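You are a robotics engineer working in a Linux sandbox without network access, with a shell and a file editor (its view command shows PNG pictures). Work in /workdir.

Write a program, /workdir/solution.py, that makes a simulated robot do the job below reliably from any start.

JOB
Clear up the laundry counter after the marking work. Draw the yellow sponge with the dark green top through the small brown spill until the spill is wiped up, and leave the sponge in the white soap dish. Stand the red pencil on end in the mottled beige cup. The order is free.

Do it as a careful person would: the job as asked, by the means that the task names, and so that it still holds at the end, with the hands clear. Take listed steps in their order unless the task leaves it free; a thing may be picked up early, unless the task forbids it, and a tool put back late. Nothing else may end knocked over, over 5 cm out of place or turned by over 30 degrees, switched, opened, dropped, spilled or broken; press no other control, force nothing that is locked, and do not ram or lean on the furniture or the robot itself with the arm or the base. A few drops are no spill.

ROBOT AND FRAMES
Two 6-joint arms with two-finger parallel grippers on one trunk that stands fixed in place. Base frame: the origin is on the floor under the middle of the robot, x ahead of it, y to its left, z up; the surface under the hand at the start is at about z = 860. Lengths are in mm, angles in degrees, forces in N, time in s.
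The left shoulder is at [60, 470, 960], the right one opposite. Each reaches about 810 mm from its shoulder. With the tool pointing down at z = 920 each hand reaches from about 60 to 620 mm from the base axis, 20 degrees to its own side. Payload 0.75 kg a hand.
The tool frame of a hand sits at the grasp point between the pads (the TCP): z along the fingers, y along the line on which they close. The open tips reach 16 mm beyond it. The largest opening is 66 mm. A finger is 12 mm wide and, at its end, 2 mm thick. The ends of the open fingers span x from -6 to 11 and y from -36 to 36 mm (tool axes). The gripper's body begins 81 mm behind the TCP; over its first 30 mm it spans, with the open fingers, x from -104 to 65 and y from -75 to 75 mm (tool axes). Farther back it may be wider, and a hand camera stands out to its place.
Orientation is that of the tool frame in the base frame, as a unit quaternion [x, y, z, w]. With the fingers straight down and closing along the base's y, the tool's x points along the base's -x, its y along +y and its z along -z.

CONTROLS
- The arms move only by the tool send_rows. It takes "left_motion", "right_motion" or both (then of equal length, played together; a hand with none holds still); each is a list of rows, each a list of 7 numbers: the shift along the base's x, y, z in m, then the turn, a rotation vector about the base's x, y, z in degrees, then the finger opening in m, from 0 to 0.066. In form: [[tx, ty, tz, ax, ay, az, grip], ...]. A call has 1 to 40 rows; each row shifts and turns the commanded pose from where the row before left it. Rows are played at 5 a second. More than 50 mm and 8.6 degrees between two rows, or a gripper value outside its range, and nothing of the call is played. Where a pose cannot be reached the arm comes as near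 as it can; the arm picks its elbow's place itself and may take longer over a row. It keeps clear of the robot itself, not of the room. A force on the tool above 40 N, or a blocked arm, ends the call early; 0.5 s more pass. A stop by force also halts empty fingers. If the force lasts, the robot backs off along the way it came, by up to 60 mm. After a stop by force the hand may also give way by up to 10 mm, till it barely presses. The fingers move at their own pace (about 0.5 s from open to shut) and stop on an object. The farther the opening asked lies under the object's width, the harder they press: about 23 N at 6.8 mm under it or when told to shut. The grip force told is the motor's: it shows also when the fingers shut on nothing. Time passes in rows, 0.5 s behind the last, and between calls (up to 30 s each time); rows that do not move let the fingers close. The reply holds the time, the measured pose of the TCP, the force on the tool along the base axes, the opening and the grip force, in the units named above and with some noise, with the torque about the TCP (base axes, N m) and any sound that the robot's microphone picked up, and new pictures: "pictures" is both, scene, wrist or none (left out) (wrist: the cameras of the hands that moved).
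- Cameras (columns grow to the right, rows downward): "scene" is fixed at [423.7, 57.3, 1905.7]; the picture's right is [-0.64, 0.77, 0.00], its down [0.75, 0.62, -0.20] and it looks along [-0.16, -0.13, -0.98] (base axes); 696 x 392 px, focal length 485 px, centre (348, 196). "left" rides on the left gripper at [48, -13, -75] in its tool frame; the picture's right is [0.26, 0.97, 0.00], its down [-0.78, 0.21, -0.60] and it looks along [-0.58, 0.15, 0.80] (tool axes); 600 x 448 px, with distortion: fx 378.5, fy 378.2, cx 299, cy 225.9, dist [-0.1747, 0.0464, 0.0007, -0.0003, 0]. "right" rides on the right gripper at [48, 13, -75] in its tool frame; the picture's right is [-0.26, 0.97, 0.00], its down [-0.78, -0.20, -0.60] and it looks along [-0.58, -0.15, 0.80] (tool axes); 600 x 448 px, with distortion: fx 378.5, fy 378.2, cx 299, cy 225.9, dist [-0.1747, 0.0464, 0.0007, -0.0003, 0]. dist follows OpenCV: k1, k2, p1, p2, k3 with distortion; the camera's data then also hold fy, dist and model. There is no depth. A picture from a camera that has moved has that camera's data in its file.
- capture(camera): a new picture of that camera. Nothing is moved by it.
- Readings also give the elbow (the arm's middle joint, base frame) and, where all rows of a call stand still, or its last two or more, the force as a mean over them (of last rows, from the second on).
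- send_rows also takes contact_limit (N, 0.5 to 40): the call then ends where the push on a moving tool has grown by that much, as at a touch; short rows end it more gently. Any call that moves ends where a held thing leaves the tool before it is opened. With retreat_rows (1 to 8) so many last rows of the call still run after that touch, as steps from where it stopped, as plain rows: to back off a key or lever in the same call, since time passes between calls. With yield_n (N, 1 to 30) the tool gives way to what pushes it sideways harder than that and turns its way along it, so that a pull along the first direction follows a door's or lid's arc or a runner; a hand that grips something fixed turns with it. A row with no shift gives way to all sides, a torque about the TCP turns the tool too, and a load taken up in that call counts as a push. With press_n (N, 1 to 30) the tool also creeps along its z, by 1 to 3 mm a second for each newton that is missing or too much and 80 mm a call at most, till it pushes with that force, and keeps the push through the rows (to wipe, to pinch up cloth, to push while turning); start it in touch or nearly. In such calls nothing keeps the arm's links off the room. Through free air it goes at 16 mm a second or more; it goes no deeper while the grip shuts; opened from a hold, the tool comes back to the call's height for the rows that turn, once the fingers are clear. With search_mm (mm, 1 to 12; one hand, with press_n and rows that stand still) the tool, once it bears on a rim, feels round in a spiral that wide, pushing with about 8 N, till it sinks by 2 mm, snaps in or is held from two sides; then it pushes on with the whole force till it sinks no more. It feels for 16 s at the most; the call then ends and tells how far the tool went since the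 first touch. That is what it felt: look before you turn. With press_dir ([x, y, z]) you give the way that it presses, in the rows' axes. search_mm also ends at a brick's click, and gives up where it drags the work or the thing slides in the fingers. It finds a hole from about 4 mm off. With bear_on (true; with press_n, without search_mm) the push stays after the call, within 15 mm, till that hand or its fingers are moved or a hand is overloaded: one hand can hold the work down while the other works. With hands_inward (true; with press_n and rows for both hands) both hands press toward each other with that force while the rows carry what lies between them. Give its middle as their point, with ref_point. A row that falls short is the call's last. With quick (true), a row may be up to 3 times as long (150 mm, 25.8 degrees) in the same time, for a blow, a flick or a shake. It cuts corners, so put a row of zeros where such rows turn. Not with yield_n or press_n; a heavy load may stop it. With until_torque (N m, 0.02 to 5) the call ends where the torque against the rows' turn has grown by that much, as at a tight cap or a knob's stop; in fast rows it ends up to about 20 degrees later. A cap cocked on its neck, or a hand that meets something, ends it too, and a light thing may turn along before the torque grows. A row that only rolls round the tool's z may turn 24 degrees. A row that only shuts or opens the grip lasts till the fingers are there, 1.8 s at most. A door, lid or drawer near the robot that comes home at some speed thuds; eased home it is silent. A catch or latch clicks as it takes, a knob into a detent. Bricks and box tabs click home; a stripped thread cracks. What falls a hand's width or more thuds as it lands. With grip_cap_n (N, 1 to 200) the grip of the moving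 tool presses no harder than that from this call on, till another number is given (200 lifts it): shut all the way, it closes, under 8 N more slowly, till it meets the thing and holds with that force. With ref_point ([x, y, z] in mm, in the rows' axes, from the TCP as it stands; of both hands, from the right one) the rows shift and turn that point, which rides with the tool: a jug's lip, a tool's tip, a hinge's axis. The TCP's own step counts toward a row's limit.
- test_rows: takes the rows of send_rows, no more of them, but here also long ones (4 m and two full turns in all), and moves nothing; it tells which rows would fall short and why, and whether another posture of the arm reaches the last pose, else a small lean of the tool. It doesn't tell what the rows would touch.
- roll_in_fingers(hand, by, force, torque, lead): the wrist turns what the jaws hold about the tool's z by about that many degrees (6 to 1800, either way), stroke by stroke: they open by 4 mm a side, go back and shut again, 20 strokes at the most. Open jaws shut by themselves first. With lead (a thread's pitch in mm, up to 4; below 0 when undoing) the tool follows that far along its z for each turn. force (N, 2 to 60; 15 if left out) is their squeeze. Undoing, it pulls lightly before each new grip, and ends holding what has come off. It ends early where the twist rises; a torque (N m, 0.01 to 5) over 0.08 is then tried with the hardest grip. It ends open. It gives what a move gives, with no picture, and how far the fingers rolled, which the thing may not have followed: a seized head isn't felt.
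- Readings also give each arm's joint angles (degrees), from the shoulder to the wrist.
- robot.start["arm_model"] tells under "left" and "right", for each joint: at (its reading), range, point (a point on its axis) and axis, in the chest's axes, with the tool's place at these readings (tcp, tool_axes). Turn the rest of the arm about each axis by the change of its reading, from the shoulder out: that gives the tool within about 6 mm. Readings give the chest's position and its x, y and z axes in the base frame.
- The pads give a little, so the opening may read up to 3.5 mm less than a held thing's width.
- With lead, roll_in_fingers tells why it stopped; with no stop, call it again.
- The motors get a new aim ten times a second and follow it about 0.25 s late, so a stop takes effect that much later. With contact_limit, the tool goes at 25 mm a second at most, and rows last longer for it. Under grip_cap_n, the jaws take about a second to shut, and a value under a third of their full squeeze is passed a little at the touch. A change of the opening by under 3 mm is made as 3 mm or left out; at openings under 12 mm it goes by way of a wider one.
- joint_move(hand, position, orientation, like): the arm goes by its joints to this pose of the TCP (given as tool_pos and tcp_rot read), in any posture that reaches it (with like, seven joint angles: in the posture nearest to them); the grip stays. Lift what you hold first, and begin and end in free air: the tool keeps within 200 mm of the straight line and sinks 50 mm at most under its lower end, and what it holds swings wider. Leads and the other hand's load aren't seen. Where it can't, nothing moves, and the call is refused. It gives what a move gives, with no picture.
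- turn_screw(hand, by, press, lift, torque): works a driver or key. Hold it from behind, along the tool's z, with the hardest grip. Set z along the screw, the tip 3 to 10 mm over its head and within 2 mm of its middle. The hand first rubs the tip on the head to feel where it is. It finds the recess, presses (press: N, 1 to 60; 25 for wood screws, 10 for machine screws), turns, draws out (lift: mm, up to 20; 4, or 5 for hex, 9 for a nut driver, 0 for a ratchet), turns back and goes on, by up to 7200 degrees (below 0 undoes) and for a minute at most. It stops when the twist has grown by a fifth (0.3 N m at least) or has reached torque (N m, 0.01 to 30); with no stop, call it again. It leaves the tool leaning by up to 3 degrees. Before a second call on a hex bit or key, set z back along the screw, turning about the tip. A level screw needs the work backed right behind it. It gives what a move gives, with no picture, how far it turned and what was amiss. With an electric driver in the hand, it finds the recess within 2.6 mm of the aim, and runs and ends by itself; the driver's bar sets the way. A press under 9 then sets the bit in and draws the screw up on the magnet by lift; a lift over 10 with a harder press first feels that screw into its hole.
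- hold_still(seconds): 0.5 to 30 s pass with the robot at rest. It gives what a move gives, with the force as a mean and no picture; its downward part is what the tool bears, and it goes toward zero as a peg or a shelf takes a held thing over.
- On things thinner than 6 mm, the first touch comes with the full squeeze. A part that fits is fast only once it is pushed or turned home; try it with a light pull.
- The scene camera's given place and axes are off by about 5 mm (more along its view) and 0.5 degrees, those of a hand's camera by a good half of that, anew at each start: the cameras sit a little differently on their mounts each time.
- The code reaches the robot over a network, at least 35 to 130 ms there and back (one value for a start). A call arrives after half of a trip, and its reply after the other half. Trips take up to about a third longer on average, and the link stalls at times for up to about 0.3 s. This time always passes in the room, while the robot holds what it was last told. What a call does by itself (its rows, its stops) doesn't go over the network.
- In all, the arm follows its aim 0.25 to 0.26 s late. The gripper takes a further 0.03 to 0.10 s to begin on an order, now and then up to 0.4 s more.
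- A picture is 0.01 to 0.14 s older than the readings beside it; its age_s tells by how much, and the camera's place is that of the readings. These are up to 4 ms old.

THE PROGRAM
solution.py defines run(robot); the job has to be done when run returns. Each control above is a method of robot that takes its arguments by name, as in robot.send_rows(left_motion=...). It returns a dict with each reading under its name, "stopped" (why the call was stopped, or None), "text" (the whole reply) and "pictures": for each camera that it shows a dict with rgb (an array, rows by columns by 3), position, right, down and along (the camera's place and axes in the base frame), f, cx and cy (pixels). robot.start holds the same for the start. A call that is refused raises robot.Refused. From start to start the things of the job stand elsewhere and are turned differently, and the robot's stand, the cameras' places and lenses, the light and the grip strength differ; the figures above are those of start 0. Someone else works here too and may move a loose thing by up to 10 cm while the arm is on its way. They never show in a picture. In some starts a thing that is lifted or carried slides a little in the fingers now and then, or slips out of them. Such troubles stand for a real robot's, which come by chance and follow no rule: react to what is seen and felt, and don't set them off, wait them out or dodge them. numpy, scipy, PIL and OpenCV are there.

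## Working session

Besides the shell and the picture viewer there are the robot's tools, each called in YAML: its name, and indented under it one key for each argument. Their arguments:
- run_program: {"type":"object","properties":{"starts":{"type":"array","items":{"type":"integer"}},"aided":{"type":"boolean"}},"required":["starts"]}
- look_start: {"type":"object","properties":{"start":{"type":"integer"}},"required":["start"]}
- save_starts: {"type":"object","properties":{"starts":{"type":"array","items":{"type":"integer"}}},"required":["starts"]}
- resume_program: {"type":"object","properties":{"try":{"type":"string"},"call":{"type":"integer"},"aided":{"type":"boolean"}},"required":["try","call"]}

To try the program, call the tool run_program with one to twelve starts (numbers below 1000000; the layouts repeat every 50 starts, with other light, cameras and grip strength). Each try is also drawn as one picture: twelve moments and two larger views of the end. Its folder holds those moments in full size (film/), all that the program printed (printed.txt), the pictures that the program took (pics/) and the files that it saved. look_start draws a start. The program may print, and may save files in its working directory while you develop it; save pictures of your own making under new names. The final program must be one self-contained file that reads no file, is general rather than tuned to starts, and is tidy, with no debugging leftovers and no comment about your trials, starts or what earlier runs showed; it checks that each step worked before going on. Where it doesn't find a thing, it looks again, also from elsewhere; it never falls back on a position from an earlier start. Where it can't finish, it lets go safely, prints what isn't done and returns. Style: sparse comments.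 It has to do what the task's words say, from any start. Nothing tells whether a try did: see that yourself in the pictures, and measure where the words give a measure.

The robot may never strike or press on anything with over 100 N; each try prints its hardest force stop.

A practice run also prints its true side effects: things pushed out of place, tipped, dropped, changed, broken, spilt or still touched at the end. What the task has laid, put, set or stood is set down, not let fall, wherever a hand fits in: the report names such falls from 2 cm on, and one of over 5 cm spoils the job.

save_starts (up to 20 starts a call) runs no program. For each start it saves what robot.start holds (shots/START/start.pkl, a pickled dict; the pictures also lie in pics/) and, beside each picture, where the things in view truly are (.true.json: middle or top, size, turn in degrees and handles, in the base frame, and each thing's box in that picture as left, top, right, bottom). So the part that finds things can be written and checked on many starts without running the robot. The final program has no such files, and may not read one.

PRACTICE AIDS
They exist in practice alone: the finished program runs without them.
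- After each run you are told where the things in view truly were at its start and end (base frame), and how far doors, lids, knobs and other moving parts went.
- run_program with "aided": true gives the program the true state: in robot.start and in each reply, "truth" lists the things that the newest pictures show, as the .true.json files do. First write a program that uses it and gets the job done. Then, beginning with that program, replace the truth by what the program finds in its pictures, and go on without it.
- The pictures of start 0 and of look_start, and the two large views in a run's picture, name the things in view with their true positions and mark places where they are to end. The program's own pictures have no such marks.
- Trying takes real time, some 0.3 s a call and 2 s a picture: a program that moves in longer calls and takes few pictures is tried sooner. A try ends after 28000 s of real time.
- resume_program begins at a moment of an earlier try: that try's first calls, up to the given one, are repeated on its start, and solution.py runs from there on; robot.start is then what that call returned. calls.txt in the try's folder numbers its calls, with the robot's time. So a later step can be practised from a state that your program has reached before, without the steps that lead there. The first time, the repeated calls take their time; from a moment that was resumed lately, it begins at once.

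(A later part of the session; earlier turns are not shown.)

```bash
cd /workdir && cat src/f_counter.py src/g_sponge.py
```

```text
FINDERS = {"sponge": find_sponge, "dish": find_dish, "pencil": find_pencil, "cup": find_cup}
SOLIDS = {"sponge": (SPONGE, SPONGE_TOP), "dish": (DISH, DISH_TOP), "cup": ((CUP_RADIUS,) * 3, CUP_TOP),
          "pencil": ((PENCIL_HALF, PENCIL_RADIUS, 0.0), TABLE + 2 * PENCIL_RADIUS)}
CLUTTER_TOP = TABLE + 130


def distance_from(mask):
    """Signed distance in mm."""
    if not mask.any():
        return np.full(mask.shape, 999.0)
    return CELL * (ndimage.distance_transform_edt(~mask) - ndimage.distance_transform_edt(mask))


class Counter:
    """What lies where, and how the hands get about between it."""

    def __init__(self, robot):
        self.robot, readings = robot, dict(robot.start)
        self.left, self.right = (Hand(robot, side, readings) for side in ("left", "right"))
        self.things, self.view, self.spill = {}, None, None
        self.glimpsed = np.zeros((3, *GRID.shape[:2]), bool)  # the ground as the hands saw it
        self.clutter = self.walls = self.covered = distance_from(self.glimpsed[0])
        self.front = CORNER[0]

    def home(self, hand):
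        """Out of the scene camera's way; over the counter with a load."""
        x, z = (self.front + 110, 1030) if hand.load else (hand.shoulder[0] + 170, 1130)
        return np.array([x, hand.shoulder[1], z]), attitude(0)

    def get_ready(self):
        glimpses = []
        for hand in (self.left, self.right):
            views, (pos, rot) = [hand.look()], self.home(hand)
            for stop in ((hand.pos + pos) / 2 + [40, 0, 0], pos):
                hand.go(stop, rot)
                views.append(hand.look())
            hand.calibrate(views)
            glimpses += views
        self.survey()
        self.glimpsed = np.any([self.ground(view, 25) for view in glimpses], 0)

    def picture(self):
        view = View(self.robot.capture(camera="scene")["pictures"]["scene"])
        self.left.hide(view)
        self.right.hide(view)
        return view

    def survey(self):
        """Note the things of the job and all else that stands on the counter."""
        for hand in (self.right, self.left):
            if np.linalg.norm(hand.pos - self.home(hand)[0]) > 20:
                self.park(hand)
        self.view = self.picture()
        self.things = {name: finder(self.view, region()) for name, finder in FINDERS.items()}
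        if not self.left.load and not self.right.load:
            self.map_clutter(self.view)

    def ground(self, view, margin):
        """Maps of what a view shows, where that is neither wood nor the job's things, and where it is not flat either."""
        tone = view.tone
        wood, seen = from_above(view, wooden(tone), TABLE)
        flat = np.maximum(brown(tone), ramp(tone[..., 0], -0.2, -0.4) * ramp(tone[..., 1], -0.1, 0.1))
        other = seen - wood
        for name, thing in self.things.items():
            if thing:
                shape, top = SOLIDS[name]
                for z in (TABLE, top):
                    spots = view.pos[:2] + (GRID - view.pos[:2]) * (view.pos[2] - z) / (view.pos[2] - TABLE)
                    other[box_distance(thing.local(spots), shape) < margin] = 0
        return np.array([seen, other, other - from_above(view, flat, TABLE)[0]]) > 0.5

    def map_clutter(self, view):
        """At the back, what is unseen or runs off the map counts as a wall; all other things as lower."""
        maps = self.ground(view, 8)
        seen, covered, raised = np.where(maps[0], maps, self.glimpsed)
        self.front = GRID[np.argmax((maps[0] & ~covered)[:, np.abs(GRID[0, :, 1]) < 330].mean(1) > 0.55), 0, 0]
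        raised = ndimage.binary_opening(raised & (GRID[..., 0] > self.front + 20), iterations=6)
        back = GRID[..., 0] > self.front + 250
        unseen = ndimage.binary_opening(~seen, iterations=6) & back
        walls = ndimage.binary_propagation(unseen | raised & back & (np.abs(GRID[..., 1]) > 470),
                                           mask=(unseen | raised) & back)
        self.covered = distance_from(ndimage.binary_opening(covered | ~seen, iterations=3))
        self.clutter, self.walls = distance_from(raised), distance_from(walls)

    def search(self, finder):
        """Look once more from above, and then along the counter with the free hands."""
        found = finder(self.picture(), region())
        for hand in (self.right, self.left):
            if found is None and not hand.load:
                for y in (350, 210, 70):
                    pos = np.array([self.front - 10, np.copysign(y, hand.shoulder[1]), 1060])
                    self.travel(hand, *hand.above(pos, attitude(0, 4), 0))
                    found = finder(hand.look(), region())
                    if found is not None:
                        break
                self.park(hand)
        return found

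    def find(self, name):
        self.things[name] = self.things[name] or self.search(FINDERS[name])
        if not self.things[name]:
            raise Trouble(f"the {name} is nowhere to be seen")
        return self.things[name]

    def shift_all(self, shift):
        """Take up the scene camera's error, which is much the same all over the counter."""
        if np.linalg.norm(shift) < 25:
            for thing in filter(None, self.things.values()):
                thing.xy = thing.xy + shift

    def gap(self, points, skip=()):
        """The least distance of points from the things on the counter."""
        cells = cells_of(points)
        gaps = [self.walls[cells], np.maximum(self.clutter[cells], points[:, 2] - CLUTTER_TOP)]
        for name, thing in self.things.items():
            if thing and name not in skip:
                shape, top = SOLIDS[name]
                gaps.append(np.maximum(box_distance(thing.local(points), shape), points[:, 2] - top))
        return float(np.min(gaps))

    def travel(self, hand, pos, rot, skip=()):
        """Take a hand to a pose by the lowest way that is clear."""
        def room(pose):
            points = hull(*pose, hand.grip, hand.load)
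            return min(self.gap(points, skip), points[:, 2].min() - TABLE)

        goal = hand.posture(pos, rot)
        if goal is None:
            raise Trouble("a place is out of reach")
        enough, ways = min(25, room((hand.pos, hand.rot)) - 3, room((pos, rot)) - 3), []
        for rise in (0, 30, 60, 100, 150):
            z = min(hand.pos[2], pos[2]) + rise
            stops = [hand.lean_to_reach(at(p, z), r, at(p, z)) for p, r in ((hand.pos, hand.rot), (pos, rot)) if p[2] < z]
            way = hand.sweep([hand.posture(*stop[1]) for stop in stops if stop] + [goal])
            ways.append((min(map(room, way)), way))
            if ways[-1][0] >= enough:
                break
        if hand.play(max(ways, key=first)[1]):
            raise Trouble("the arm was stopped on its way")

    def park(self, hand):
        hand.grip = hand.grip if hand.load else OPEN
        self.travel(hand, *self.home(hand))

    def withdraw(self, hand):
        """Take an empty hand up from whatever it is near."""
        if hand.pos[2] < CUP_TOP + 50:
            hand.go(*hand.above(hand.pos, hand.rot, 45), step=10)
        hand.set_grip(OPEN)

    def vantage(self, hand, points, pos, rot, margin):
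        """Look from the nearest place behind or above a pose from which the hand's camera shows all points."""
        yaw, best = yaw_pitch(rot)[0], (np.inf, None)
        for rise in (0, 25, 50, 90):
            for back in range(5, 260, 15):
                found = hand.lean_to_reach(pos + rise * UP - back * toward(yaw), rot, points.mean(0))
                if found and hand.sees(points, *found[1], margin):
                    gap = min(self.gap(hull(*found[1], OPEN)), found[1][0][2] - pos[2] + 25)
                    cost = np.hypot(rise, back) + 3 * found[0] + 6 * max(0, 25 - gap)
                    best = min(best, (cost, found[1]), key=first)
                    break
        if best[1] is None:
            raise Trouble("there is no place to look from")
        self.travel(hand, *best[1])
        return hand.look()

    def poke(self, hand, spot, way, distance, skip):
        """Push with the nearly shut fingertips against an upright face at spot."""
        opening, best = 14.0, (np.inf, None)
        for swing in range(-90, 91, 30):
            for pitch in (30, 10):
                rot = attitude(hand.outward(spot) + swing, pitch)
                found = hand.lean_to_reach(spot + distance * way - TIP * rot[:, 2], rot, spot + distance * way, 32)
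                if found:
                    rot = found[1][1]
                    points = fingers(opening) @ rot.T
                    points = points[points[:, 2] < points[:, 2].min() + 26]
                    tips = points[:8]
                    flare = (points @ way).max() - (tips @ way).max()
                    lead = tips.mean(0) + way * ((points @ way).max() - tips.mean(0) @ way)
                    pos = spot - at(lead, tips[:, 2].min())
                    gap = min(self.gap(hull(pos + k * way, rot, opening), skip) for k in (-8, distance))
                    cost = 2 * flare + np.ptp(tips[:, 2]) + 0.2 * found[0] + 2 * max(0, 15 - gap) + 0.03 * abs(swing)
                    best = min(best, (cost, (pos, rot)), key=first)
        if best[1] is None:
            raise Trouble("a place is out of reach")
        pos, rot = best[1]
        hand.grip = opening
        self.travel(hand, *hand.above(pos - 10 * way, rot, 35))
        hand.settle(*hand.above(pos - 10 * way, rot, 0), tolerance=2.5, tries=3)
        hand.go(*hand.above(pos + distance * way, rot, 0), step=4)
        hand.play(hand.line([hand.above(pos - 6 * way, rot, rise) for rise in (3, 40)], 12))
        hand.set_grip(OPEN)


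DISH_FLOOR, DISH_INSIDE = TABLE + 4, np.array([51.0, 36.0])
SPONGE_HEIGHT = SPONGE_TOP - TABLE
SPONGE_BODY = block((-48, 48), (-33, 33), (-SPONGE_HEIGHT, 0))
SPONGE_CORNERS = np.array([[48.0, 33, 0], [-48, 33, 0], [-48, -33, 0], [48, -33, 0]])
PUSH = 12.0
FIRM, LIGHT = (16.0, 44.0), (13.0, 52.0)  # how far the fingertips go under the sponge's top, and their opening
PITCHES = (48, 40, 32, 24)


def grip_on(pitch, depth):
    """The middle of the sponge's top and its axes, in the tool's frame."""
    rot = attitude(0, pitch)
    return FINGERTIP + rot.T @ [0, 0, depth], rot.T


def turned_from(usual, yaw):
    """What it costs to turn the hand from a heading at which it has looked: its errors turn with it."""
    return 0.0 if usual is None else 0.2 * abs(wrap(yaw - usual))


def pitch_costs(depth, plan):
    return {pitch: min(plan(grip_on(pitch, depth))[0], 300) + 0.1 * abs(pitch - 30) for pitch in PITCHES}


class Sponge:
    """Takes, carries and sets down the sponge with the right hand."""

    def __init__(self, counter):
        self.counter, self.hand = counter, counter.right
        self.held = self.taken_from = self.level = None

    def sight(self, name, pose, rise):
        """Look from afar, and then from just over the pose in which the hand will work, for its errors change with it."""
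        counter, hand = self.counter, self.hand
        (shape, top), thing = SOLIDS[name], counter.find(name)
        far, close = (fit_sponge, close_sponge) if name == "sponge" else (fit_dish, close_dish)
        yaw = yaw_pitch(pose(thing, None)[1])[0]
        points = outline_of(thing, shape, (top, top - 12))
        seen = far(counter.vantage(hand, points, at(thing.xy, TABLE + 115), attitude(yaw, 12), 50), thing)
        for looks in range(5):
            if not seen or abs(seen.centre[2] - top) > 28 or np.linalg.norm(seen.tilt) > 24:
                break
            miss = np.linalg.norm(seen.centre - at(thing.xy, top))
            thing = counter.things[name] = hand.adopt(seen, top)
            if looks and miss < 8 and np.linalg.norm(seen.tilt) < 5:
                return thing
            counter.travel(hand, *hand.above(*pose(thing, yaw), rise))
            seen = close(hand.look(), at(thing.xy, top), turn([0, 0, thing.yaw]))
        raise Trouble(f"the {name} is not where it was")

    def entry(self, sponge, yaw, pitch, side, depth):
        """The fingers open no wider than the sponge: one goes down first and pushes it, then the other follows."""
        stages = [(9, -14, 18), (9, 9, 18), (4, 9, 18), (0, 9, 18), (-4, 9, 18)]
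        stages += [(-4 - (PUSH - 4) * k, 9 + 3 * k, 18 * (1 - k)) for k in np.linspace(0, 1, 9)[1:]]
        stages += [(-PUSH, deeper, 0) for deeper in np.arange(depth, 12, -4)[::-1]]
        poses = []
        for out, deep, roll in stages:
            rot = turn(-side * roll * toward(yaw)) @ attitude(yaw, pitch)
            place = at(sponge.xy, SPONGE_TOP - deep) + side * (OPEN / 2 + out) * toward(yaw + 90)
            poses.append((place - rot @ (FINGERTIP + [0, side * OPEN / 2, 0]), rot))
        return poses

    def entry_cost(self, sponge, poses):
        poses = [poses[k] for k in (0, 1, 4, -1)]
        if not all(self.hand.reaches(*pose, extra=18) for pose in poses):
            return np.inf
        pos, rot = poses[-1]
        yaw, pushed = yaw_pitch(rot)[0], pos + rot @ FINGERTIP
        body = at(pushed, SPONGE_TOP) + SPONGE_BODY @ turn([0, 0, yaw]).T
        gap = min(self.counter.gap(np.vstack([hull(*pose, OPEN), body]), ("sponge",)) for pose in poses)
        stretch = max(self.hand.stretch(*pose) for pose in poses)
        return (2 * max(0, 20 - gap) + 0.5 * max(0, self.counter.front + 50 - pushed[0]) + 2 * max(0, stretch - 565)
                + 0.1 * abs(wrap(yaw - self.hand.outward(sponge.xy))))

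    def best_entry(self, sponge, depth, costs, usual=None):
        options = [(costs[pitch] + turned_from(usual, yaw), self.entry(sponge, yaw, pitch, side, depth))
                   for pitch in PITCHES for yaw in (sponge.yaw, sponge.yaw + 180) for side in (1, -1)]
        cost, poses = min(((cost + self.entry_cost(sponge, poses), poses) for cost, poses in options), key=first)
        if not np.isfinite(cost):
            raise Trouble("the sponge is out of reach")
        return poses

    def take(self, depth, squeeze, costs, level=None):
        """Pick the sponge up; costs tells for each pitch of the fingers how badly it suits the work to come."""
        hand = self.hand
        if self.held:
            raise Trouble("the sponge is still in the hand")
        sponge = self.sight("sponge", lambda guess, yaw: self.best_entry(guess, depth, costs, yaw)[-1], depth + 22)
        poses = self.best_entry(sponge, depth, costs, yaw_pitch(hand.rot)[0])
        self.counter.travel(hand, *poses[0], ("sponge",))
        hand.settle(*poses[0], tolerance=2)
        hand.go(*poses[1], step=10)
        hand.settle(*poses[1], tolerance=2)
        hand.play(poses[2:])
        hand.settle(*poses[-1], tries=2)
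        hand.set_grip(squeeze, 3)
        top, (yaw, pitch) = at(poses[-1][0] + poses[-1][1] @ FINGERTIP, SPONGE_TOP), yaw_pitch(hand.rot)
        self.hold((top - hand.pos) @ hand.rot * [1, 0, 1], attitude(0, pitch).T)
        self.taken_from, self.level = Thing(top, yaw), level or (hand.tilt, hand.lift)
        self.counter.things["sponge"] = None
        hand.go(*hand.above(hand.pos, hand.rot, 28))
        self.measure()
        return sponge

    def hold(self, centre, rot):
        self.held = centre, rot
        self.hand.load = [centre + SPONGE_BODY @ rot.T]

    def measure(self):
        """Check that the sponge is still held, and note how it sits."""
        hand = self.hand
        seen = close_sponge(hand.look(), hand.pos + hand.rot @ self.held[0], hand.rot @ self.held[1], (5, 0.6, 2, 2, 0.6, 1))
        if not hand.holds:
            raise Trouble("the sponge left the fingers")
        if seen:
            self.hold((seen.centre - hand.pos) @ hand.rot, hand.rot.T @ seen.rot)

    def sole_at(self, held, xy, z, yaw, most):
        """The lean, and the pose that puts the held sponge's lowest edge at height z; or None."""
        rot = turn([0, 0, yaw]) @ held[1].T
        found = self.hand.lean_to_reach(at(xy, z + SPONGE_HEIGHT) - rot @ held[0], rot, at(xy, z), most)
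        if not found:
            return None
        lean, (pos, rot) = found
        lowest = (pos + (held[0] + SPONGE_BODY @ held[1].T) @ rot.T)[:, 2].min()
        pos = pos + (z - lowest) * UP
        return (lean, (pos, rot)) if (pos + BODY @ rot.T)[:, 2].min() > TABLE + 12 else None

    def let_go(self):
        """Open and rise; the sponge fills the whole opening, so see that it stays behind."""
        hand, (centre, spin) = self.hand, self.held
        pos, rot = hand.pos, hand.rot
        self.counter.things["sponge"] = Thing(pos + rot @ centre, yaw_pitch(rot)[0])
        self.held, hand.load = None, []
        for _ in range(4):
            hand.set_grip(OPEN, 3)
            hand.play(hand.line([hand.above(pos, rot, rise) for rise in (20, 48)], 5))
            if not self.clings(hand.look(), pos + rot @ centre, rot @ spin):
                return
            hand.go(pos, rot, step=8)
            hand.set_grip(LIGHT[1], 3)
        raise Trouble("the sponge clings to the fingers")

    def clings(self, view, centre, rot):
        """Whether green shows between the fingertips that is not the sponge lying where it was let go."""
        lying = close_sponge(view, centre, rot)
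        if lying and lying.score > 0.75 and np.linalg.norm(lying.centre - centre) < 14:
            return False
        between = self.hand.pos + (FINGERTIP + np.linspace(-15, 15, 15)[:, None] * [0, 1, 0]) @ self.hand.rot.T
        return sample(greenish(view.tone), view.project(between + 10 * UP)[None]).mean() > 0.6

    def resting_pose(self):
        """The pose for setting the sponge on bare wood within easy reach, near where it lay."""
        counter, hand, place, spots, options = self.counter, self.hand, self.taken_from, [], []
        for shift in itertools.product(range(-140, 141, 20), repeat=2):
            for yaw in (place.yaw, hand.outward(place.xy + shift)):
                spot = Thing(place.xy + shift, yaw)
                points = outline_of(spot, SPONGE, [TABLE])
                gap = min(counter.gap(points), counter.covered[cells_of(points)].min())
                if counter.spill is not None:
                    gap = min(gap, box_distance(spot.local(counter.spill), SPONGE).min())
                spots.append((0.1 * np.hypot(*shift) + 0.04 * abs(wrap(yaw - place.yaw)) + max(0, 25 - gap), spot))
        for cost, spot in sorted(spots, key=first)[:40]:
            found = self.sole_at(self.held, spot.xy, TABLE, spot.yaw, 12)
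            if found:
                lean, pose = found
                gap = counter.gap(hull(*pose, OPEN))
                options.append((cost + 2 * lean + 2 * max(0, 20 - gap) + 0.3 * max(0, hand.stretch(*pose) - 530), pose))
        if not options:
            raise Trouble("the sponge cannot be set down")
        return min(options, key=first)[1]

    def put_back(self):
        hand = self.hand
        hand.tilt, hand.lift = self.level
        pose = self.resting_pose()
        self.counter.travel(hand, *hand.above(*pose, 28))
        hand.go(*pose, step=8)
        hand.settle(*pose, tolerance=2.5, tries=2)
        self.let_go()

    def recover(self):
        if self.held and self.hand.holds:
            self.put_back()
        else:
            self.held, self.hand.load = None, []
            self.hand.set_grip(OPEN)
            self.counter.withdraw(self.hand)


class SpongeChore:
    def __init__(self, sponge):
        self.sponge, self.counter, self.hand = sponge, sponge.counter, sponge.hand

    def recover(self):
        self.sponge.recover()

    give_up = recover


class Wiping(SpongeChore):
    task = "wiping up the spill"
    press, wet = 11.0, None

    def done(self):
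        counter = self.counter
        if counter.spill is not None:
            self.wet = residue(counter.view, counter.spill)
            return not len(self.wet)
        counter.spill = find_spill(counter.view, region())
        if counter.spill is None:
            counter.spill = counter.search(find_spill)
        if counter.spill is None:
            raise Trouble("the spill is nowhere to be seen")
        self.wet = counter.spill
        return False

    def strokes(self, spill, held, aside=0.0):
        """The cost, and the poses at both ends of a stroke across the spill with the sponge flat on the counter."""
        best, hand = (np.inf, None), self.hand
        body = [held[0] + SPONGE_BODY @ held[1].T]
        for swing in (0, 15, -15, 30, -30, 45, -45):
            yaw = hand.outward(spill.mean(0)) + swing
            local = Thing(spill.mean(0), yaw).local(spill)
            low, high = local.min(0), local.max(0)
            middle = at(spill.mean(0), TABLE) + toward(yaw) * ((low[0] + high[0]) / 2 + aside)
            cost, ends = 0.1 * abs(swing), []
            for side, edge in ((-1, low[1]), (1, high[1])):
                choices = []
                for beyond in (36, 25, 12, 0, -12):
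                    found = self.sponge.sole_at(held, middle + toward(yaw + 90) * (edge + side * beyond), TABLE, yaw, 16)
                    if found:
                        gap = self.counter.gap(hull(*found[1], FIRM[1], body), ("sponge",))
                        price = 0.012 * (36 - beyond) ** 2 + 2 * max(0, 14 - gap) + 2 * found[0]
                        choices.append((price + 0.2 * max(0, hand.stretch(*found[1]) - 555), found[1]))
                price, pose = min(choices, key=first, default=(np.inf, None))
                cost, ends = cost + price, ends + [pose]
            best = min(best, (cost, ends), key=first)
        return best

    def run(self):
        sponge, hand, spill = self.sponge, self.hand, self.wet
        listed = self.counter.find("sponge")
        seen = sponge.take(*FIRM, pitch_costs(FIRM[0], lambda held: self.strokes(spill, held)))
        if np.linalg.norm(seen.xy - listed.xy) < 25:
            spill = spill + seen.xy - listed.xy
        for aside in (-7, 7):
            ends = self.strokes(spill, sponge.held, aside)[1]
            if not ends:
                raise Trouble("the spill is out of reach")
            start, end = ends
            self.counter.travel(hand, *hand.above(*start, 25))
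            hand.settle(*hand.above(*start, 10), tolerance=2.5, tries=3)
            low = [(pos - self.press * UP, rot) for pos, rot in (start, end, start)]
            if hand.play(hand.line(low + [hand.above(*start, 28)], 12)):
                hand.go(*hand.above(hand.pos, hand.rot, 30))
                self.press -= 4
            sponge.measure()
        self.press = min(self.press + 2, 15)
        sponge.put_back()


class Stowing(SpongeChore):
    task = "leaving the sponge in the soap dish"
    seated, dish, level = False, None, None

    def done(self):
        sponge = self.counter.things["sponge"]
        self.seated = self.seated and bool(sponge) and rim_shows(self.counter.view, sponge)
        return self.seated

    def pose(self, dish, held, usual=None):
        """The cost and the pose for setting the held sponge into the dish, with a heading near usual if given."""
        best = (np.inf, None)
        for yaw in (dish.yaw, dish.yaw + 180):
            found = self.sponge.sole_at(held, dish.xy, DISH_FLOOR + 2, yaw, 32)
            if found:
                lean, (pos, rot) = found
                pos = pos - 0.1 * lean * toward(self.hand.outward(dish.xy))
                gap = self.counter.gap(hull(pos, rot, OPEN), ("sponge", "dish"))
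                cost = lean + 2 * max(0, 20 - gap) + 0.03 * abs(wrap(yaw - self.hand.outward(dish.xy)))
                best = min(best, (cost + turned_from(usual, yaw), (pos, rot)), key=first)
        return best

    def reachable(self, *arguments):
        pose = self.pose(*arguments)[1]
        if not pose:
            raise Trouble("the dish is out of reach")
        return pose

    def uncover(self):
        """Take the sponge off a dish that it has missed."""
        things, sponge = self.counter.things, self.sponge
        dish = things["dish"] or self.dish
        if box_distance(dish.local(outline_of(self.counter.find("sponge"), SPONGE, [TABLE])), DISH).min() < -3:
            things["dish"] = dish
            sponge.take(*FIRM, pitch_costs(FIRM[0], lambda held: [0]), self.level)
            sponge.put_back()
            self.counter.survey()

    def run(self):
        sponge, hand = self.sponge, self.hand
        if self.dish:
            self.uncover()
        costs = pitch_costs(LIGHT[0], lambda held: self.pose(self.counter.find("dish"), held))
        likely = grip_on(min(costs, key=costs.get), LIGHT[0])
        dish, overview = sponge.sight("dish", lambda guess, yaw: self.reachable(guess, likely, yaw))
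        self.dish, self.level, yaw = dish, (hand.tilt, hand.lift), yaw_pitch(hand.rot)[0]
        sponge.take(*LIGHT, pitch_costs(LIGHT[0], lambda held: self.pose(dish, held, yaw)))
        hand.tilt, hand.lift = self.level
        self.counter.travel(hand, *hand.above(*self.reachable(dish, sponge.held, yaw), 30))
        sponge.measure()
        pose = self.reachable(dish, sponge.held, yaw)
        hand.settle(*hand.above(*pose, 15), tolerance=1.2)
        hand.go(*pose, step=5)
        hand.settle(*pose, tries=2)
        sponge.let_go()
        self.seat(*overview)
        self.seated = True

    def seat(self, dish, post, level):
        """From where the empty dish was seen, see that the sponge lies flat in it; push it off the rim if not."""
        self.hand.tilt, self.hand.lift = level
        for _ in range(6):
            self.counter.travel(self.hand, *post)
            seen = fit_sponge(self.hand.look(), dish, SPONGE_TOP + 8, 10.0)
            if not seen or np.linalg.norm(seen.xy - dish.xy) > 40:
                break
            self.counter.things["sponge"] = seen
            tops = seen.centre + SPONGE_CORNERS @ seen.rot.T
            if tops[:, 2].max() < DISH_FLOOR + SPONGE_HEIGHT + 6.5:
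                return
            self.nudge(dish, tops - SPONGE_HEIGHT * seen.rot[:, 2])
        raise Trouble("the sponge does not lie in the dish")

    def nudge(self, dish, corners):
        sides = []
        for k in range(4):
            out = toward(dish.yaw + 90 * k)
            pair = corners[np.argsort(corners @ out)[2:]]
            over = (pair - at(dish.xy, 0)) @ out - DISH_INSIDE[k % 2]
            sides.append(((pair[:, 2] + 0.6 * np.clip(over, -4, 12)).mean(), k, out, pair, over))
        _, _, out, pair, over = max(sides)
        spot = pair.mean(0) + np.clip((over[0] - over[1]) / 12, -0.3, 0.3) * (pair[0] - pair[1])
        self.counter.poke(self.hand, at(spot, DISH_TOP + 9), -out, max(over.max(), 0) + 8, ("sponge", "dish"))
```

```bash
cd /workdir && cat src/h_pencil.py src/w_run.py exp/dbg.py exp/full.py exp/e20.py; cat n.sh k2.py m.py ev.py
```

```text
PINCH, GRIP_AT = 30.0, 40.0  # the opening round the pencil, and how far from its middle it is held
HANG = PENCIL_HALF + GRIP_AT
HOVER, BOTTOM = 32.0, CUP_FLOOR + 2 - CUP_TOP  # heights of its lower end over the cup's rim
PAD = np.array([3.0, 0.0, TIP - PENCIL_RADIUS])


class Standing:
    """The left hand takes the pencil near one end and swings it upright; the right one watches it go in."""
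    task = "standing the pencil in the cup"

    def __init__(self, counter):
        self.counter, self.hand, self.watcher = counter, counter.left, counter.right
        self.held = self.taken_from = None
        self.stood = False

    def grasp(self, pencil):
        """The best pose with the fingertips on the counter and the pencil's long end under the camera."""
        hand, options = self.hand, []
        for yaw in (pencil.yaw, pencil.yaw + 180):
            spot = at(pencil.xy, TABLE + PENCIL_RADIUS) + GRIP_AT * toward(yaw)
            for pitch in (0, -15):
                for roll in (0, 12, -12):
                    rot = turn(roll * toward(yaw)) @ attitude(yaw, pitch)
                    found = hand.lean_to_reach(spot + 10 * UP - rot @ PAD, rot, spot, 32)
                    if found:
                        rot = found[1][1]
                        pos = spot - rot @ PAD
                        pos[2] += TABLE - (pos + fingers(2 * PENCIL_RADIUS) @ rot.T)[:, 2].min()
                        gap = self.counter.gap(hull(pos, rot, PINCH), ("pencil",))
                        cost = (2 * max(0, 20 - gap) + 60 * abs(rot[2, 1]) + 0.3 * abs(yaw_pitch(rot)[1] + 5)
                                + max(0, self.counter.front + 20 - spot[0]) + 0.04 * abs(wrap(yaw - hand.outward(spot)))
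                                + 0.04 * abs(wrap(yaw - yaw_pitch(hand.rot)[0])))
                        options.append((cost, (pos, rot)))
        if not options:
            raise Trouble("the pencil is out of reach")
        return min(options, key=first)[1]

    def sight(self):
        hand, guess = self.hand, self.counter.find("pencil")
        pos, rot = self.grasp(guess)
        points = outline_of(guess, (PENCIL_HALF, 15.0, 0.0), (TABLE,))
        view = self.counter.vantage(hand, points, at(guess.xy, TABLE + 110), attitude(yaw_pitch(rot)[0], 0), 30)
        pencil = find_pencil(view, region(guess.xy, 60))
        if not pencil:
            raise Trouble("the pencil is not where it was")
        self.counter.shift_all(pencil.xy - guess.xy)
        self.counter.things["pencil"] = pencil
        pos, rot = self.grasp(pencil)
        self.counter.travel(hand, *hand.above(pos, rot, 38), ("pencil",))
        pencil = fit_pencil(hand.look(), pencil, yaw_pitch(rot)[0])
        if not pencil:
            raise Trouble("the pencil is not where it was")
        self.counter.things["pencil"] = pencil
        return pencil

    def touch_down(self, pos, rot):
        """Aim a little under the counter; the soft joints make a light touch of that."""
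        hand = self.hand
        hand.settle(*hand.above(pos, rot, 20), tolerance=2.5, tries=3)
        for beyond in (8, 14, 20, 26):
            hand.go(pos - beyond * UP, rot, step=6)
            short = hand.pos[2] - pos[2] + beyond
            if short > 10:
                hand.rest(rise=short - 8)
            if short > 4:
                return
        raise Trouble("the fingers did not reach the counter")

    def take(self):
        hand = self.hand
        self.taken_from = self.grasp(self.sight())
        hand.grip = PINCH
        self.touch_down(*self.taken_from)
        hand.set_grip(0, 3)
        if not (hand.holds and 6 < hand.width < 12):
            raise Trouble("the fingers missed the pencil")
        self.hold(-toward(yaw_pitch(hand.rot)[0]))
        self.counter.things["pencil"] = None
        hand.go(*hand.above(hand.pos, hand.rot, 25), step=10)

    def hold(self, way):
        """Note the way in which the long end points from the fingers."""
        self.held = way @ self.hand.rot
        self.hand.load = [PAD + np.linspace(HANG - 2 * PENCIL_HALF, HANG, 14)[:, None] * self.held]

    def let_go(self):
        self.held, self.hand.load = None, []
        self.hand.set_grip(PINCH, 4)

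    def put_back(self):
        hand, (pos, rot) = self.hand, self.taken_from
        way = rot @ self.held
        rot = turn(np.degrees(np.arcsin(-way[2])) * toward(heading(way) - 90)) @ rot
        self.counter.travel(hand, *hand.above(pos, rot, 30))
        hand.go(pos - 3 * UP, rot, step=6)
        self.let_go()

    def upright(self, rim, yaw, slant, heights):
        """Poses with the pencil's end at heights over the rim, on a slanting line through the middle of the cup."""
        rot = attitude(yaw, 90 - slant - np.degrees(np.arctan2(self.held[2], self.held[0])))
        way = rot @ self.held
        return [(rim - 40 * UP + way * ((z + 40) / way[2] - HANG) - rot @ PAD, rot) for z in heights]

    def approach(self, rim):
        """The heading and slant with which the pencil goes into the cup."""
        hand, options = self.hand, []
        for swing, slant in itertools.product(range(-80, 81, 10), (0, 6, 12, 18)):
            yaw = hand.outward(rim) + swing
            poses = self.upright(rim, yaw, slant, (HOVER + 15, 0, BOTTOM))
            postures = [hand.posture(*pose) for pose in poses]
            if min(map(hand.kin.margin, postures)) > 8 and all(hand.reaches(*pose) for pose in poses):
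                points = hull(*poses[-1], PINCH)
                gap = min(self.counter.gap(points, ("cup",)), points[:, 2].min() - TABLE)
                bend, twist = min(joints[4] for joints in postures), max(abs(joints[3]) for joints in postures)
                cost = (0.5 * slant + max(0, yaw_pitch(poses[0][1])[1] - 86) + 2 * max(0, 35 - gap) + max(0, 35 - bend)
                        + 0.1 * (abs(swing) + twist) + 0.3 * max(0, 90 - wrap(self.watcher.outward(rim) - yaw)))
                options.append((cost, yaw, slant))
        if not options:
            raise Trouble("the cup is out of reach")
        return min(options)[1:]

    def posts(self, cup):
        """Two poses from which the watching hand sees the cup and the pencil over it."""
        watcher, busy = self.watcher, hull(self.hand.pos, self.hand.rot, PINCH)
        busy, aim, options = np.vstack([busy, busy - 100 * UP]), at(cup.xy, CUP_TOP + 25), []
        for swing in range(-40, 41, 10):
            yaw = watcher.outward(cup.xy) + swing
            for distance, pitch in itertools.product(range(300, 560, 20), (22, 30, 38)):
                rot = attitude(yaw, pitch)
                pos = aim - distance * rot @ watcher.eye_rot[:, 2] - rot @ watcher.eye_pos
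                if watcher.reaches(pos, rot):
                    points = hull(pos, rot, OPEN)
                    apart = np.linalg.norm(points[::3, None] - busy[::3], axis=2).min()
                    if apart > 70 and self.counter.gap(points) > 30:
                        hidden = max(0, 65 - abs(wrap(yaw - yaw_pitch(self.hand.rot)[0])))
                        options.append((distance + 2 * pitch + 10 * hidden + 0.3 * abs(swing), swing, (pos, rot)))
                        break
        pairs = [(a[0] + b[0], [a[2], b[2]]) for a in options for b in options if b[1] - a[1] >= 30]
        if not pairs:
            raise Trouble("there is no place to look from")
        return min(pairs, key=first)[1]

    def watch(self, post):
        """The watching hand's view from a post, and the cup in it."""
        self.counter.travel(self.watcher, *post)
        view, guess = self.watcher.look(), self.counter.things["cup"]
        cup = fit_cup(view, guess)
        if not cup or np.linalg.norm(cup.xy - guess.xy) > 45:
            raise Trouble("the cup is not where it was")
        return view, cup

    def line_up(self):
        """Bring the pencil over the cup; the way in, and the cup as the watching hand sees it."""
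        hand, counter, cup = self.hand, self.counter, self.counter.find("cup")
        rim = at(cup.xy, CUP_TOP)
        yaw, slant = self.approach(rim)
        counter.travel(hand, *self.upright(rim, yaw, slant, [HOVER])[0])
        posts = self.posts(cup)
        for _ in range(4):
            sights = [self.watch(post) for post in posts]
            seen = hanging_pencil([seen_from_cup(*sight) for sight in sights])
            if not hand.holds:
                raise Trouble("the pencil left the fingers")
            if seen:
                end, way = seen
                self.hold(way)
                rim = hand.pos + hand.rot @ PAD + HANG * way - end
                over, *way_in = self.upright(rim, yaw, slant, (HOVER, 12, BOTTOM))
                near = np.linalg.norm((over[0] - hand.pos)[:2]) < 24 and np.linalg.norm(turn_of(over[1] @ hand.rot.T)) < 9
                hand.play(hand.line([(hand.pos + max(0, 15 - end[2]) * UP, hand.rot), over], 12))
                if near:
                    return way_in, sights[-1][1]
        raise Trouble("the pencil could not be lined up with the cup")

    def run(self):
        hand = self.hand
        if not hand.load:
            self.take()
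        (mouth, bottom), cup = self.line_up()
        hand.settle(*mouth, tolerance=2.5, tries=3)
        if hand.go(*bottom, step=7) or not pencil_in_cup(self.watcher.look(), cup):
            hand.go(*hand.above(*mouth, 25), step=12)
            raise Trouble("the pencil did not go into the cup")
        hand.settle(*bottom, tolerance=2.5, tries=2)
        self.let_go()
        hand.go(*hand.above(hand.pos - 55 * toward(yaw_pitch(hand.rot)[0]), hand.rot, 25), step=10)
        self.stood = pencil_in_cup(self.watcher.look(), cup)

    def done(self):
        pencil, cup = self.counter.things["pencil"], self.counter.find("cup")
        if self.hand.load or pencil and (not self.taken_from or np.linalg.norm(pencil.xy - cup.xy) > 80):
            self.stood = False
        elif not self.stood:
            self.stood = pencil_in_cup(*self.watch(self.posts(cup)[1]))
            self.counter.park(self.watcher)
        return self.stood

    def recover(self):
        if not (self.hand.load and self.hand.holds):
            self.let_go()
            self.counter.withdraw(self.hand)

    def give_up(self):
        if self.hand.load and self.hand.holds:
            self.put_back()
        self.recover()


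def attempt(step, *arguments):
    """The step's result, or None where it ran into trouble."""
    try:
        return step(*arguments) or False
    except Trouble as trouble:
        print(f"Trouble: {trouble}.")


def see_to(chore, tries=6):
    """Work at a chore till a fresh look at the counter shows it done; else put down what is held."""
    for left in range(tries, -1, -1):
        done = None if attempt(chore.counter.survey) is None else attempt(chore.done)
        if done:
            return True
        if left and done is not None and attempt(chore.run) is None:
            attempt(chore.recover)
    attempt(chore.give_up)
    attempt(chore.counter.survey)
    return False


def run(robot):
    counter = Counter(robot)
    attempt(counter.get_ready)
    sponge = Sponge(counter)
    stowing = Stowing(sponge)
    done = {chore.task: see_to(chore) for chore in (Wiping(sponge), stowing, Standing(counter))}
    done[stowing.task] = done[stowing.task] and see_to(stowing)
    for task in done:
        print(f"{'Done' if done[task] else 'Not done'}: {task}.")


import pickle, traceback
np.set_printoptions(precision=1,suppress=True,linewidth=200)
LOG=[]; OUT=[]
def note(*a): OUT.append(' '.join(map(str,a)))
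def keep(tag,v,**extra):
    v.__dict__.update(extra); LOG.append((tag,v))
def truth(rd,name): return [t for t in rd.get('truth',[]) if t['name']==name]
class Spy:
    def __init__(s,r): s.r=r; s.start=r.start; s.Refused=r.Refused; s.calls=[]
    def __getattr__(s,n):
        f=getattr(s.r,n)
        def g(**k):
            o=f(**k); s.calls.append((n,k,{a:b for a,b in o.items() if a!='pictures'}))
            odd=[(a,o[a]) for a in o if 'reach' in a or 'clear' in a or 'short' in a]
            if odd or o.get('stopped'): (note if 'left the tool' in str(o.get('stopped')) else print)('   !!',len(s.calls),str(odd)[:150],str(o.get('stopped'))[:110])
            return o
        return g
    def save(s):
        pickle.dump(({a:b for a,b in s.start.items() if a!='pictures'},s.calls),open('calls.pkl','wb'))
        pickle.dump([(t,{k:x for k,x in v.__dict__.items() if k!='tone'}) for t,v in LOG],open('log.pkl','wb'))
        open('notes.txt','w').write('\n'.join(OUT)+'\n')
_print=print
def print(*a):
    if not str(a[0]).startswith('Done'): _print(*a)
def caller(): return '/'.join(f.name for f in traceback.extract_stack()[-5:-2])
_look=Hand.look
def _l(self):
    v=_look(self); keep(caller(),v,truth=self.readings.get('truth'),tool=(self.pos,self.rot),eye=(self.eye_pos,self.eye_rot),side=self.side)
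    note(len(LOG)-1,'call',len(self.robot.calls),LOG[-1][0],self.side,self.pos,np.round(yaw_pitch(self.rot)),self.width,self.read('gripper_force')); return v
Hand.look=_l
_picture=Counter.picture
def _p(self):
    v=_picture(self); keep('scene',v); note(len(LOG)-1,'call',len(self.robot.calls),'scene'); return v
Counter.picture=_p
def _wrap(name):
    f=globals()[name]
    def g(*a,**k):
        r=f(*a,**k); a[0].args=(name,)+tuple((x.xy,x.yaw) if isinstance(x,Thing) else x for x in a[1:])
        if name.startswith('close_') and r: note('    ',name,'shift',(r.centre-a[1])@a[2],turn_of(a[2].T@r.rot),round(r.score,2))
        else: note('    ',name,r and {k:np.round(x,2) for k,x in r.__dict__.items() if k not in('rot','xy' if hasattr(r,'centre') else '')})
        return r
    globals()[name]=g
for _n in [n for n in list(globals()) if n.startswith(('fit_','close_')) and n not in('fit_outline','fit_close')]: _wrap(_n)
_play=Hand.play
def _pl(self,poses,**k):
    C=_C[0] if _C else None
    if C is not None:
        pts=[hull(*p,self.grip,self.load) for p in poses]
        w=min(C.walls[cells_of(p)].min() for p in pts); c=min(np.maximum(C.clutter[cells_of(p)],p[:,2]-CLUTTER_TOP).min() for p in pts)
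        if min(w,c)<8: note('   ROOM',caller(),self.side,'walls %.0f clutter %.0f'%(w,c))
    return _play(self,poses,**k)
Hand.play=_pl
_C=[]
_init=Counter.__init__
def _i(self,r): _init(self,r); _C.append(self)
Counter.__init__=_i


_run=run
def run(robot):
    robot=Spy(robot)
    try: _run(robot)
    finally:
        robot.save(); print('calls',len(robot.calls))
def _trace(cls,name):
    f=getattr(cls,name)
    def g(self,*a,**k):
        note('>>',cls.__name__,name,'call',len(self.counter.robot.calls) if hasattr(self,'counter') else len(self.robot.calls))
        if name in('nudge','search'): print('  *',name)
        r=f(self,*a,**k)
        if name=='done': note('   done ->',r)
        return r
    setattr(cls,name,g)
for _c,_ns in ((Wiping,'run done'),(Stowing,'run done seat nudge'),(Standing,'run done take line_up put_back recover'),(Sponge,'take let_go put_back recover'),(Counter,'search')):
    for _n in _ns.split(): _trace(_c,_n)
_attempt=attempt
def attempt(step,*a):
    def g(*a):
        try: return step(*a)
        except Trouble as t: note('TROUBLE',t); raise
    return _attempt(g,*a)

def tru(C,tag):
    r=C.robot.capture(camera='scene'); v=View(r['pictures']['scene']); C.left.hide(v); C.right.hide(v)
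    T={t['name']:t for t in r.get('truth',[])}
    h=C.right
    keep(tag,v,truth=r.get('truth'),tool=(h.pos,h.rot),held=_S[0].held)
    sp,d=T.get('sponge'),T.get('soap dish') or _S[-1]
    if not isinstance(d,dict) or not sp: note(len(LOG)-1,tag,'no truth',list(T)); return None
    _S.append(d)
    c=np.array(sp['corners']); D=Thing(d['centre'],d['yaw']); e=max(c[1]-c[0],c[2]-c[1],key=np.linalg.norm)
    if tag!='empty' and _S[0].held:
        sole=np.array(sp['centre'])-16*(h.rot@_S[0].held[1])[:,2]
    else: sole=np.array(sp['centre'])
    off=sole[:2]-D.xy; D.yaw=yaw_pitch(h.rot)[0]+wrap(D.yaw-yaw_pitch(h.rot)[0],180)
    note(len(LOG)-1,tag,'true sole off(dish frame)',D.local(sole),'yaw %.1f'%wrap(heading(e)-D.yaw,180),'z',sp['centre'][2],'corners z',c[:,2],'dish',d['centre'],d['yaw'])
    return off,D
_S=[]
def run(robot):
    robot=Spy(robot)
    try:
        C=Counter(robot); C.get_ready(); S=Sponge(C); _S.append(S); self=Stowing(S); sponge,hand=S,S.hand
        for _ in range(4):
          try:
            C.survey(); tru(C,'empty')
            costs = pitch_costs(LIGHT[0], lambda held: self.pose(self.counter.find("dish"), held))
            likely = grip_on(min(costs, key=costs.get), LIGHT[0])
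            dish = sponge.sight("dish", lambda guess, yaw: self.reachable(guess, likely, yaw), 22)
            self.dish, self.level, yaw = dish, (hand.tilt, hand.lift), yaw_pitch(hand.rot)[0]
            note('dish',dish.xy,dish.yaw,turn_of(hand.tilt),hand.lift)
            sponge.take(*LIGHT, pitch_costs(LIGHT[0], lambda held: self.pose(dish, held, yaw)))
            break
          except Trouble as t: print(t); sponge.recover()
        hand.tilt, hand.lift = self.level
        self.counter.travel(hand, *hand.above(*self.reachable(dish, sponge.held, yaw), 30))
        sponge.measure()
        pose = self.reachable(dish, sponge.held, yaw); note('pose',pose[0],yaw_pitch(pose[1]),'roll',np.degrees(np.arcsin(pose[1][2,1])))
        up=lambda q:(q[0]+16*UP,q[1])
        hand.settle(*up(pose), tolerance=1.2)
        off,D=tru(C,'hover'); miss=hand.pos-up(pose)[0]; note('   hand miss',miss)
        aim=(pose[0]+pose[1]@(sponge.held[0]-32*sponge.held[1][:,2]))[:2]-dish.xy
        print('first error',D.local(D.xy+off-miss[:2]-aim))
        pose=(pose[0]-at(off-miss[:2]-aim,0),pose[1])
        def seen():
            v=hand.look(); close_sponge(v,hand.pos+hand.rot@sponge.held[0],hand.rot@sponge.held[1])
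        for a,b in [(0,0),(6,0),(-6,0),(0,6),(0,0),(0,-6),(0,0)]:
            q=pose[0]+a*toward(D.yaw)+b*toward(D.yaw+90),pose[1]
            note('--- offset',a,b)
            hand.settle(*up(q),tolerance=1.2); tru(C,'hover'); seen()
            hand.go(*q,step=5); hand.settle(*q,tries=2); tru(C,'bottom'); seen()
            hand.go(*up(q),step=8)
        hand.settle(*up(pose),tolerance=1.2); hand.go(*pose,step=5); hand.settle(*pose,tries=2)
        sponge.let_go(); C.park(hand); tru(C,'end')
    finally:
        robot.save(); print('calls',len(robot.calls))
#!/bin/bash
# n.sh RUN from to
sed -n "${2:-9},${3:-400}p" runs/$1/notes.txt | sed 's/np.float64//g; s/array//g; s/_run_code.<module>.//; s/true sole off(dish frame)/true/; s/ dish \[.*//; s/'"'"'//g' | cut -c1-170
from lib import *
st,calls=pickle.load(open(f'runs/{sys.argv[1]}/calls.pkl','rb')); side=sys.argv[4] if len(sys.argv)>4 else 'right'
sh=np.array([60,-470 if side=='right' else 470,960])
for i,(n,k,r) in list(enumerate(calls,1))[int(sys.argv[2]):int(sys.argv[3])]:
    if side+'_tool_pos' not in r: continue
    R=Rotation.from_quat(r[side+'_tcp_rot']).as_matrix(); p=np.array(r[side+'_tool_pos'])
    print(i,len(k.get(side+'_motion',[])),p.round(),'w%.0f'%np.linalg.norm(p-200*R[:,2]-sh),np.array(r[side+'_joint angles'])[[0,1,3,4,5,6]].round(),'tip%.0f'%(p+R@[8,0,16])[2],np.array(r[side+'_ft_force']).round(),(r['stopped'] or '')[8:20])
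from lib import *
ims=[];L=[]
for a in sys.argv[3:]:
    run,_,sel=a.partition(':'); log=pickle.load(open(sorted(glob.glob(f'runs/{run}*/log.pkl'))[0],'rb'))
    for k in (eval(sel) if sel else range(len(log))):
        tag,d=log[k]; im=d['rgb'][...,::-1].copy()
        for u in d.get('dbg',[]): cv2.circle(im,tuple(np.int32(np.clip(u,-999,2000)*16)),24,(255,0,255),-1,16,4)
        ims.append(im); L.append(f'{run[-7:]} {k} {tag}')
montage(ims,'tmp/m.png',int(sys.argv[1]),float(sys.argv[2]),L)
"""summary of runs: troubles, rooms, last lines"""
import sys,glob,re
for r in sorted(glob.glob(f'runs/{sys.argv[1]}*')):
    L=open(r+'/notes.txt').read().split('\n')
    print('==',r)
    for i,l in enumerate(L):
        if 'ROOM' in l or 'TROUBLE' in l or 'None' in l and 'fit_held' not in l or 'nudge' in l: print('  ',i,l[:150])
        if 'seat' in l and 'right' in l: print('  ',i,re.sub(r'np.float64|array','',L[i+1])[:150])
```

```bash
cd /workdir && cat x3.py x4.py x5.py x2.py w4.py lib.py; ls runs | tail -30
```

```text
from lib import *
import re,os
def held_views():
    out=[]
    for r in sorted(glob.glob('runs/02[3-9]_*')+glob.glob('runs/03*')):
        if not os.path.exists(r+'/notes.txt'): continue
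        log=None
        for l in open(r+'/notes.txt').read().split('\n'):
            if 'take/measure' in l:
                log=log or pickle.load(open(r+'/log.pkl','rb')); k=int(l.split()[0])
                v=View.__new__(View); v.__dict__.update(log[k][1]); v.tone=tones(v.rgb)
                w,F=map(float,l.split()[-2:]); p=round(yaw_pitch(v.tool[1])[1]/8)*8
                if F>1.5: out.append((r[5:],k,v,p,w))
    return out
if __name__=='__main__':
    H=held_views(); pickle.dump([(r,k,{a:b for a,b in v.__dict__.items() if a!='tone'},p,w) for r,k,v,p,w in H],open('tmp/held.pkl','wb'))
    ims=[];L=[]
    for r,k,v,p,w in H:
        if w>49 and (p>=40 or r in('024_start6','024_start14','024_start35')):
            im=v.rgb[...,::-1].copy()
            for u in v.dbg: cv2.circle(im,tuple(np.int32(np.clip(u,-999,2000)*16)),20,(255,0,255),-1,16,4)
            ims.append(im[:330]); L.append(f'{r} {k} p{p}')
    montage(ims[:12],'tmp/m.png',3,1,L[:12])
from lib import *
import multiprocessing as mp
H=[]
for r,k,d,p,w in pickle.load(open('tmp/held.pkl','rb')):
    v=View.__new__(View); v.__dict__.update(d); v.tone=tones(v.rgb); H.append((r,k,v,p,w))
def nominal(v,p,w):
    c,R=FINGERTIP+attitude(0,p).T@[-3,0,13 if w>49 else 16],attitude(0,p).T
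    return v.tool[0]+v.tool[1]@c,v.tool[1]@R
def fit(v,p,w,depth,inset,shape,reaches=(12,9),spread=(5, 0.6, 3, 3, 1, 1.5)):
    centre,rot=nominal(v,p,w); c0,r0=centre,rot
    score=greenish(v.tone)
    patch = largest_patch(ndimage.binary_opening(score * v.free > 0.5, iterations=3))
    filled = cv2.fillConvexPoly(np.zeros_like(score), cv2.convexHull(np.int32(patch)), 1.0)
    stages, inside = [(filled, reach) for reach in (70, 50, 30, 15)], copy.copy(v)
    for _ in range(2):
        inside.rot, inside.pos = rot.T @ v.rot, (v.pos - centre) @ rot
        box = BoxFit(inside, Thing((0, 0)), shape, 0.0, [(0,depth,inset)])
        x, share, support = fit_outline(box.outline, np.zeros(6), spread, stages, v.free, np.abs(box.points[:, 0]) > 27)
        shift, spin = box.pose(x)
        centre, rot, stages = centre + rot @ shift, rot @ spin, [(score, reach) for reach in reaches]
    v.dbg=box.outline(x)[0]
    return (centre-c0)@r0,turn_of(r0.T@rot),share,support
def trial(a):
    R=[fit(v,p,w,*a,reaches=(12,6)) for r,k,v,p,w in H if w>49]
    return a,np.mean([r[2] for r in R]),np.mean([r[3] for r in R]),np.mean([r[0] for r in R],0),np.mean([r[1] for r in R],0)
if __name__=='__main__':
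    with mp.Pool(2) as P:
        for o in P.imap(trial,[(d,0,(47.5+e,32.5+b,r)) for d in(5,6,7) for e in(0,1.5) for b in(0,-1) for r in (7,)]): print(o[0],'%.2f %.1f'%o[1:3],*o[3:])
from x4 import *
ims=[];L=[]
for r,k,v,p,w in H:
    o=fit(v,p,w,6,0,SPONGE,reaches=(14,8)); print(r,k,p,w,*o[:2],'%.2f %.0f'%o[2:])
    if o[2]<0.8 or p==48 and w>49:
        im=v.rgb[...,::-1].copy()
        for u in v.dbg: cv2.circle(im,tuple(np.int32(np.clip(u,-999,2000)*16)),24,(255,0,255),-1,16,4)
        ims.append(im[:300]); L.append(f'{r} {k} p{p} {o[2]:.2f}')
montage(ims[:20],'tmp/m.png',4,0.75,L[:20])
from lib import *
V=views('025_start1'); v=V[10]
ims=[]
for d in ([0,0,0],[10,10,5],[-15,5,-6],[5,-15,6]):
    f=close_dish(v,at(v.dish[0],DISH_TOP)+d,turn([0,0,v.dish[1]])); print(f and (f.centre,f.yaw,f.tilt,f.score),v.raw[2])
    if f:
        f=close_dish(v,f.centre,f.rot); print('  ',f and (f.centre,f.yaw,f.tilt,f.score),v.raw[2])
    im=v.rgb[...,::-1].copy()
    for u in v.dbg: cv2.circle(im,tuple(np.int32(np.clip(u,-999,2000)*16)),20,(255,0,255),-1,16,4)
    ims.append(im)
montage(ims,'tmp/m.png',2,1,['']*4)
from w3 import *
from tr import *
import time
prev=None
for r,k,v in dish_views():
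    T=load(int(r.split('start')[1])%50)[1]['soap dish']
    g=prev[2] if prev and prev[:2]==(r,k-1) and prev[2] else Thing(T['centre'],T['yaw'])
    t=time.time(); f=fit_dish(v,g)
    print(r,k,np.round(yaw_pitch(v.tool[1])),f and (f.centre,round(f.yaw%180,1),f.tilt,round(f.score,2)),'%.1fs'%(time.time()-t))
    prev=r,k,f and Thing(v.tool[0]+turn(-f.tilt)@(f.centre-v.tool[0]),f.yaw)
import glob,pickle,json,sys
exec(''.join(open(f).read() for f in sorted(glob.glob('/workdir/src/[a-w]_*.py'))))
from montage import montage
np.set_printoptions(precision=1,suppress=True,linewidth=200)
def loadpic(path):
    d=json.load(open(path.replace('.png','.json'))); d['rgb']=cv2.imread(path)[...,::-1].copy(); return d
def views(run):
    out=[]
    for tag,d in pickle.load(open(sorted(glob.glob(f'/workdir/runs/{run}*/log.pkl'))[0],'rb')):
        v=View.__new__(View); v.__dict__.update(d); v.tone=tones(v.rgb); v.tag=tag; out.append(v)
    return out
022_start7
023_start0
023_start1
023_start16
023_start25
023_start29
023_start37
023_start4
023_start7
024_start1
024_start10
024_start11
024_start13
024_start14
024_start15
024_start25
024_start35
024_start6
024_start8
025_start1
025_start25
025_start7
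026_start15
026_start25
026_start35
026_start7
027_start11
027_start16
027_start24
027_start4
```

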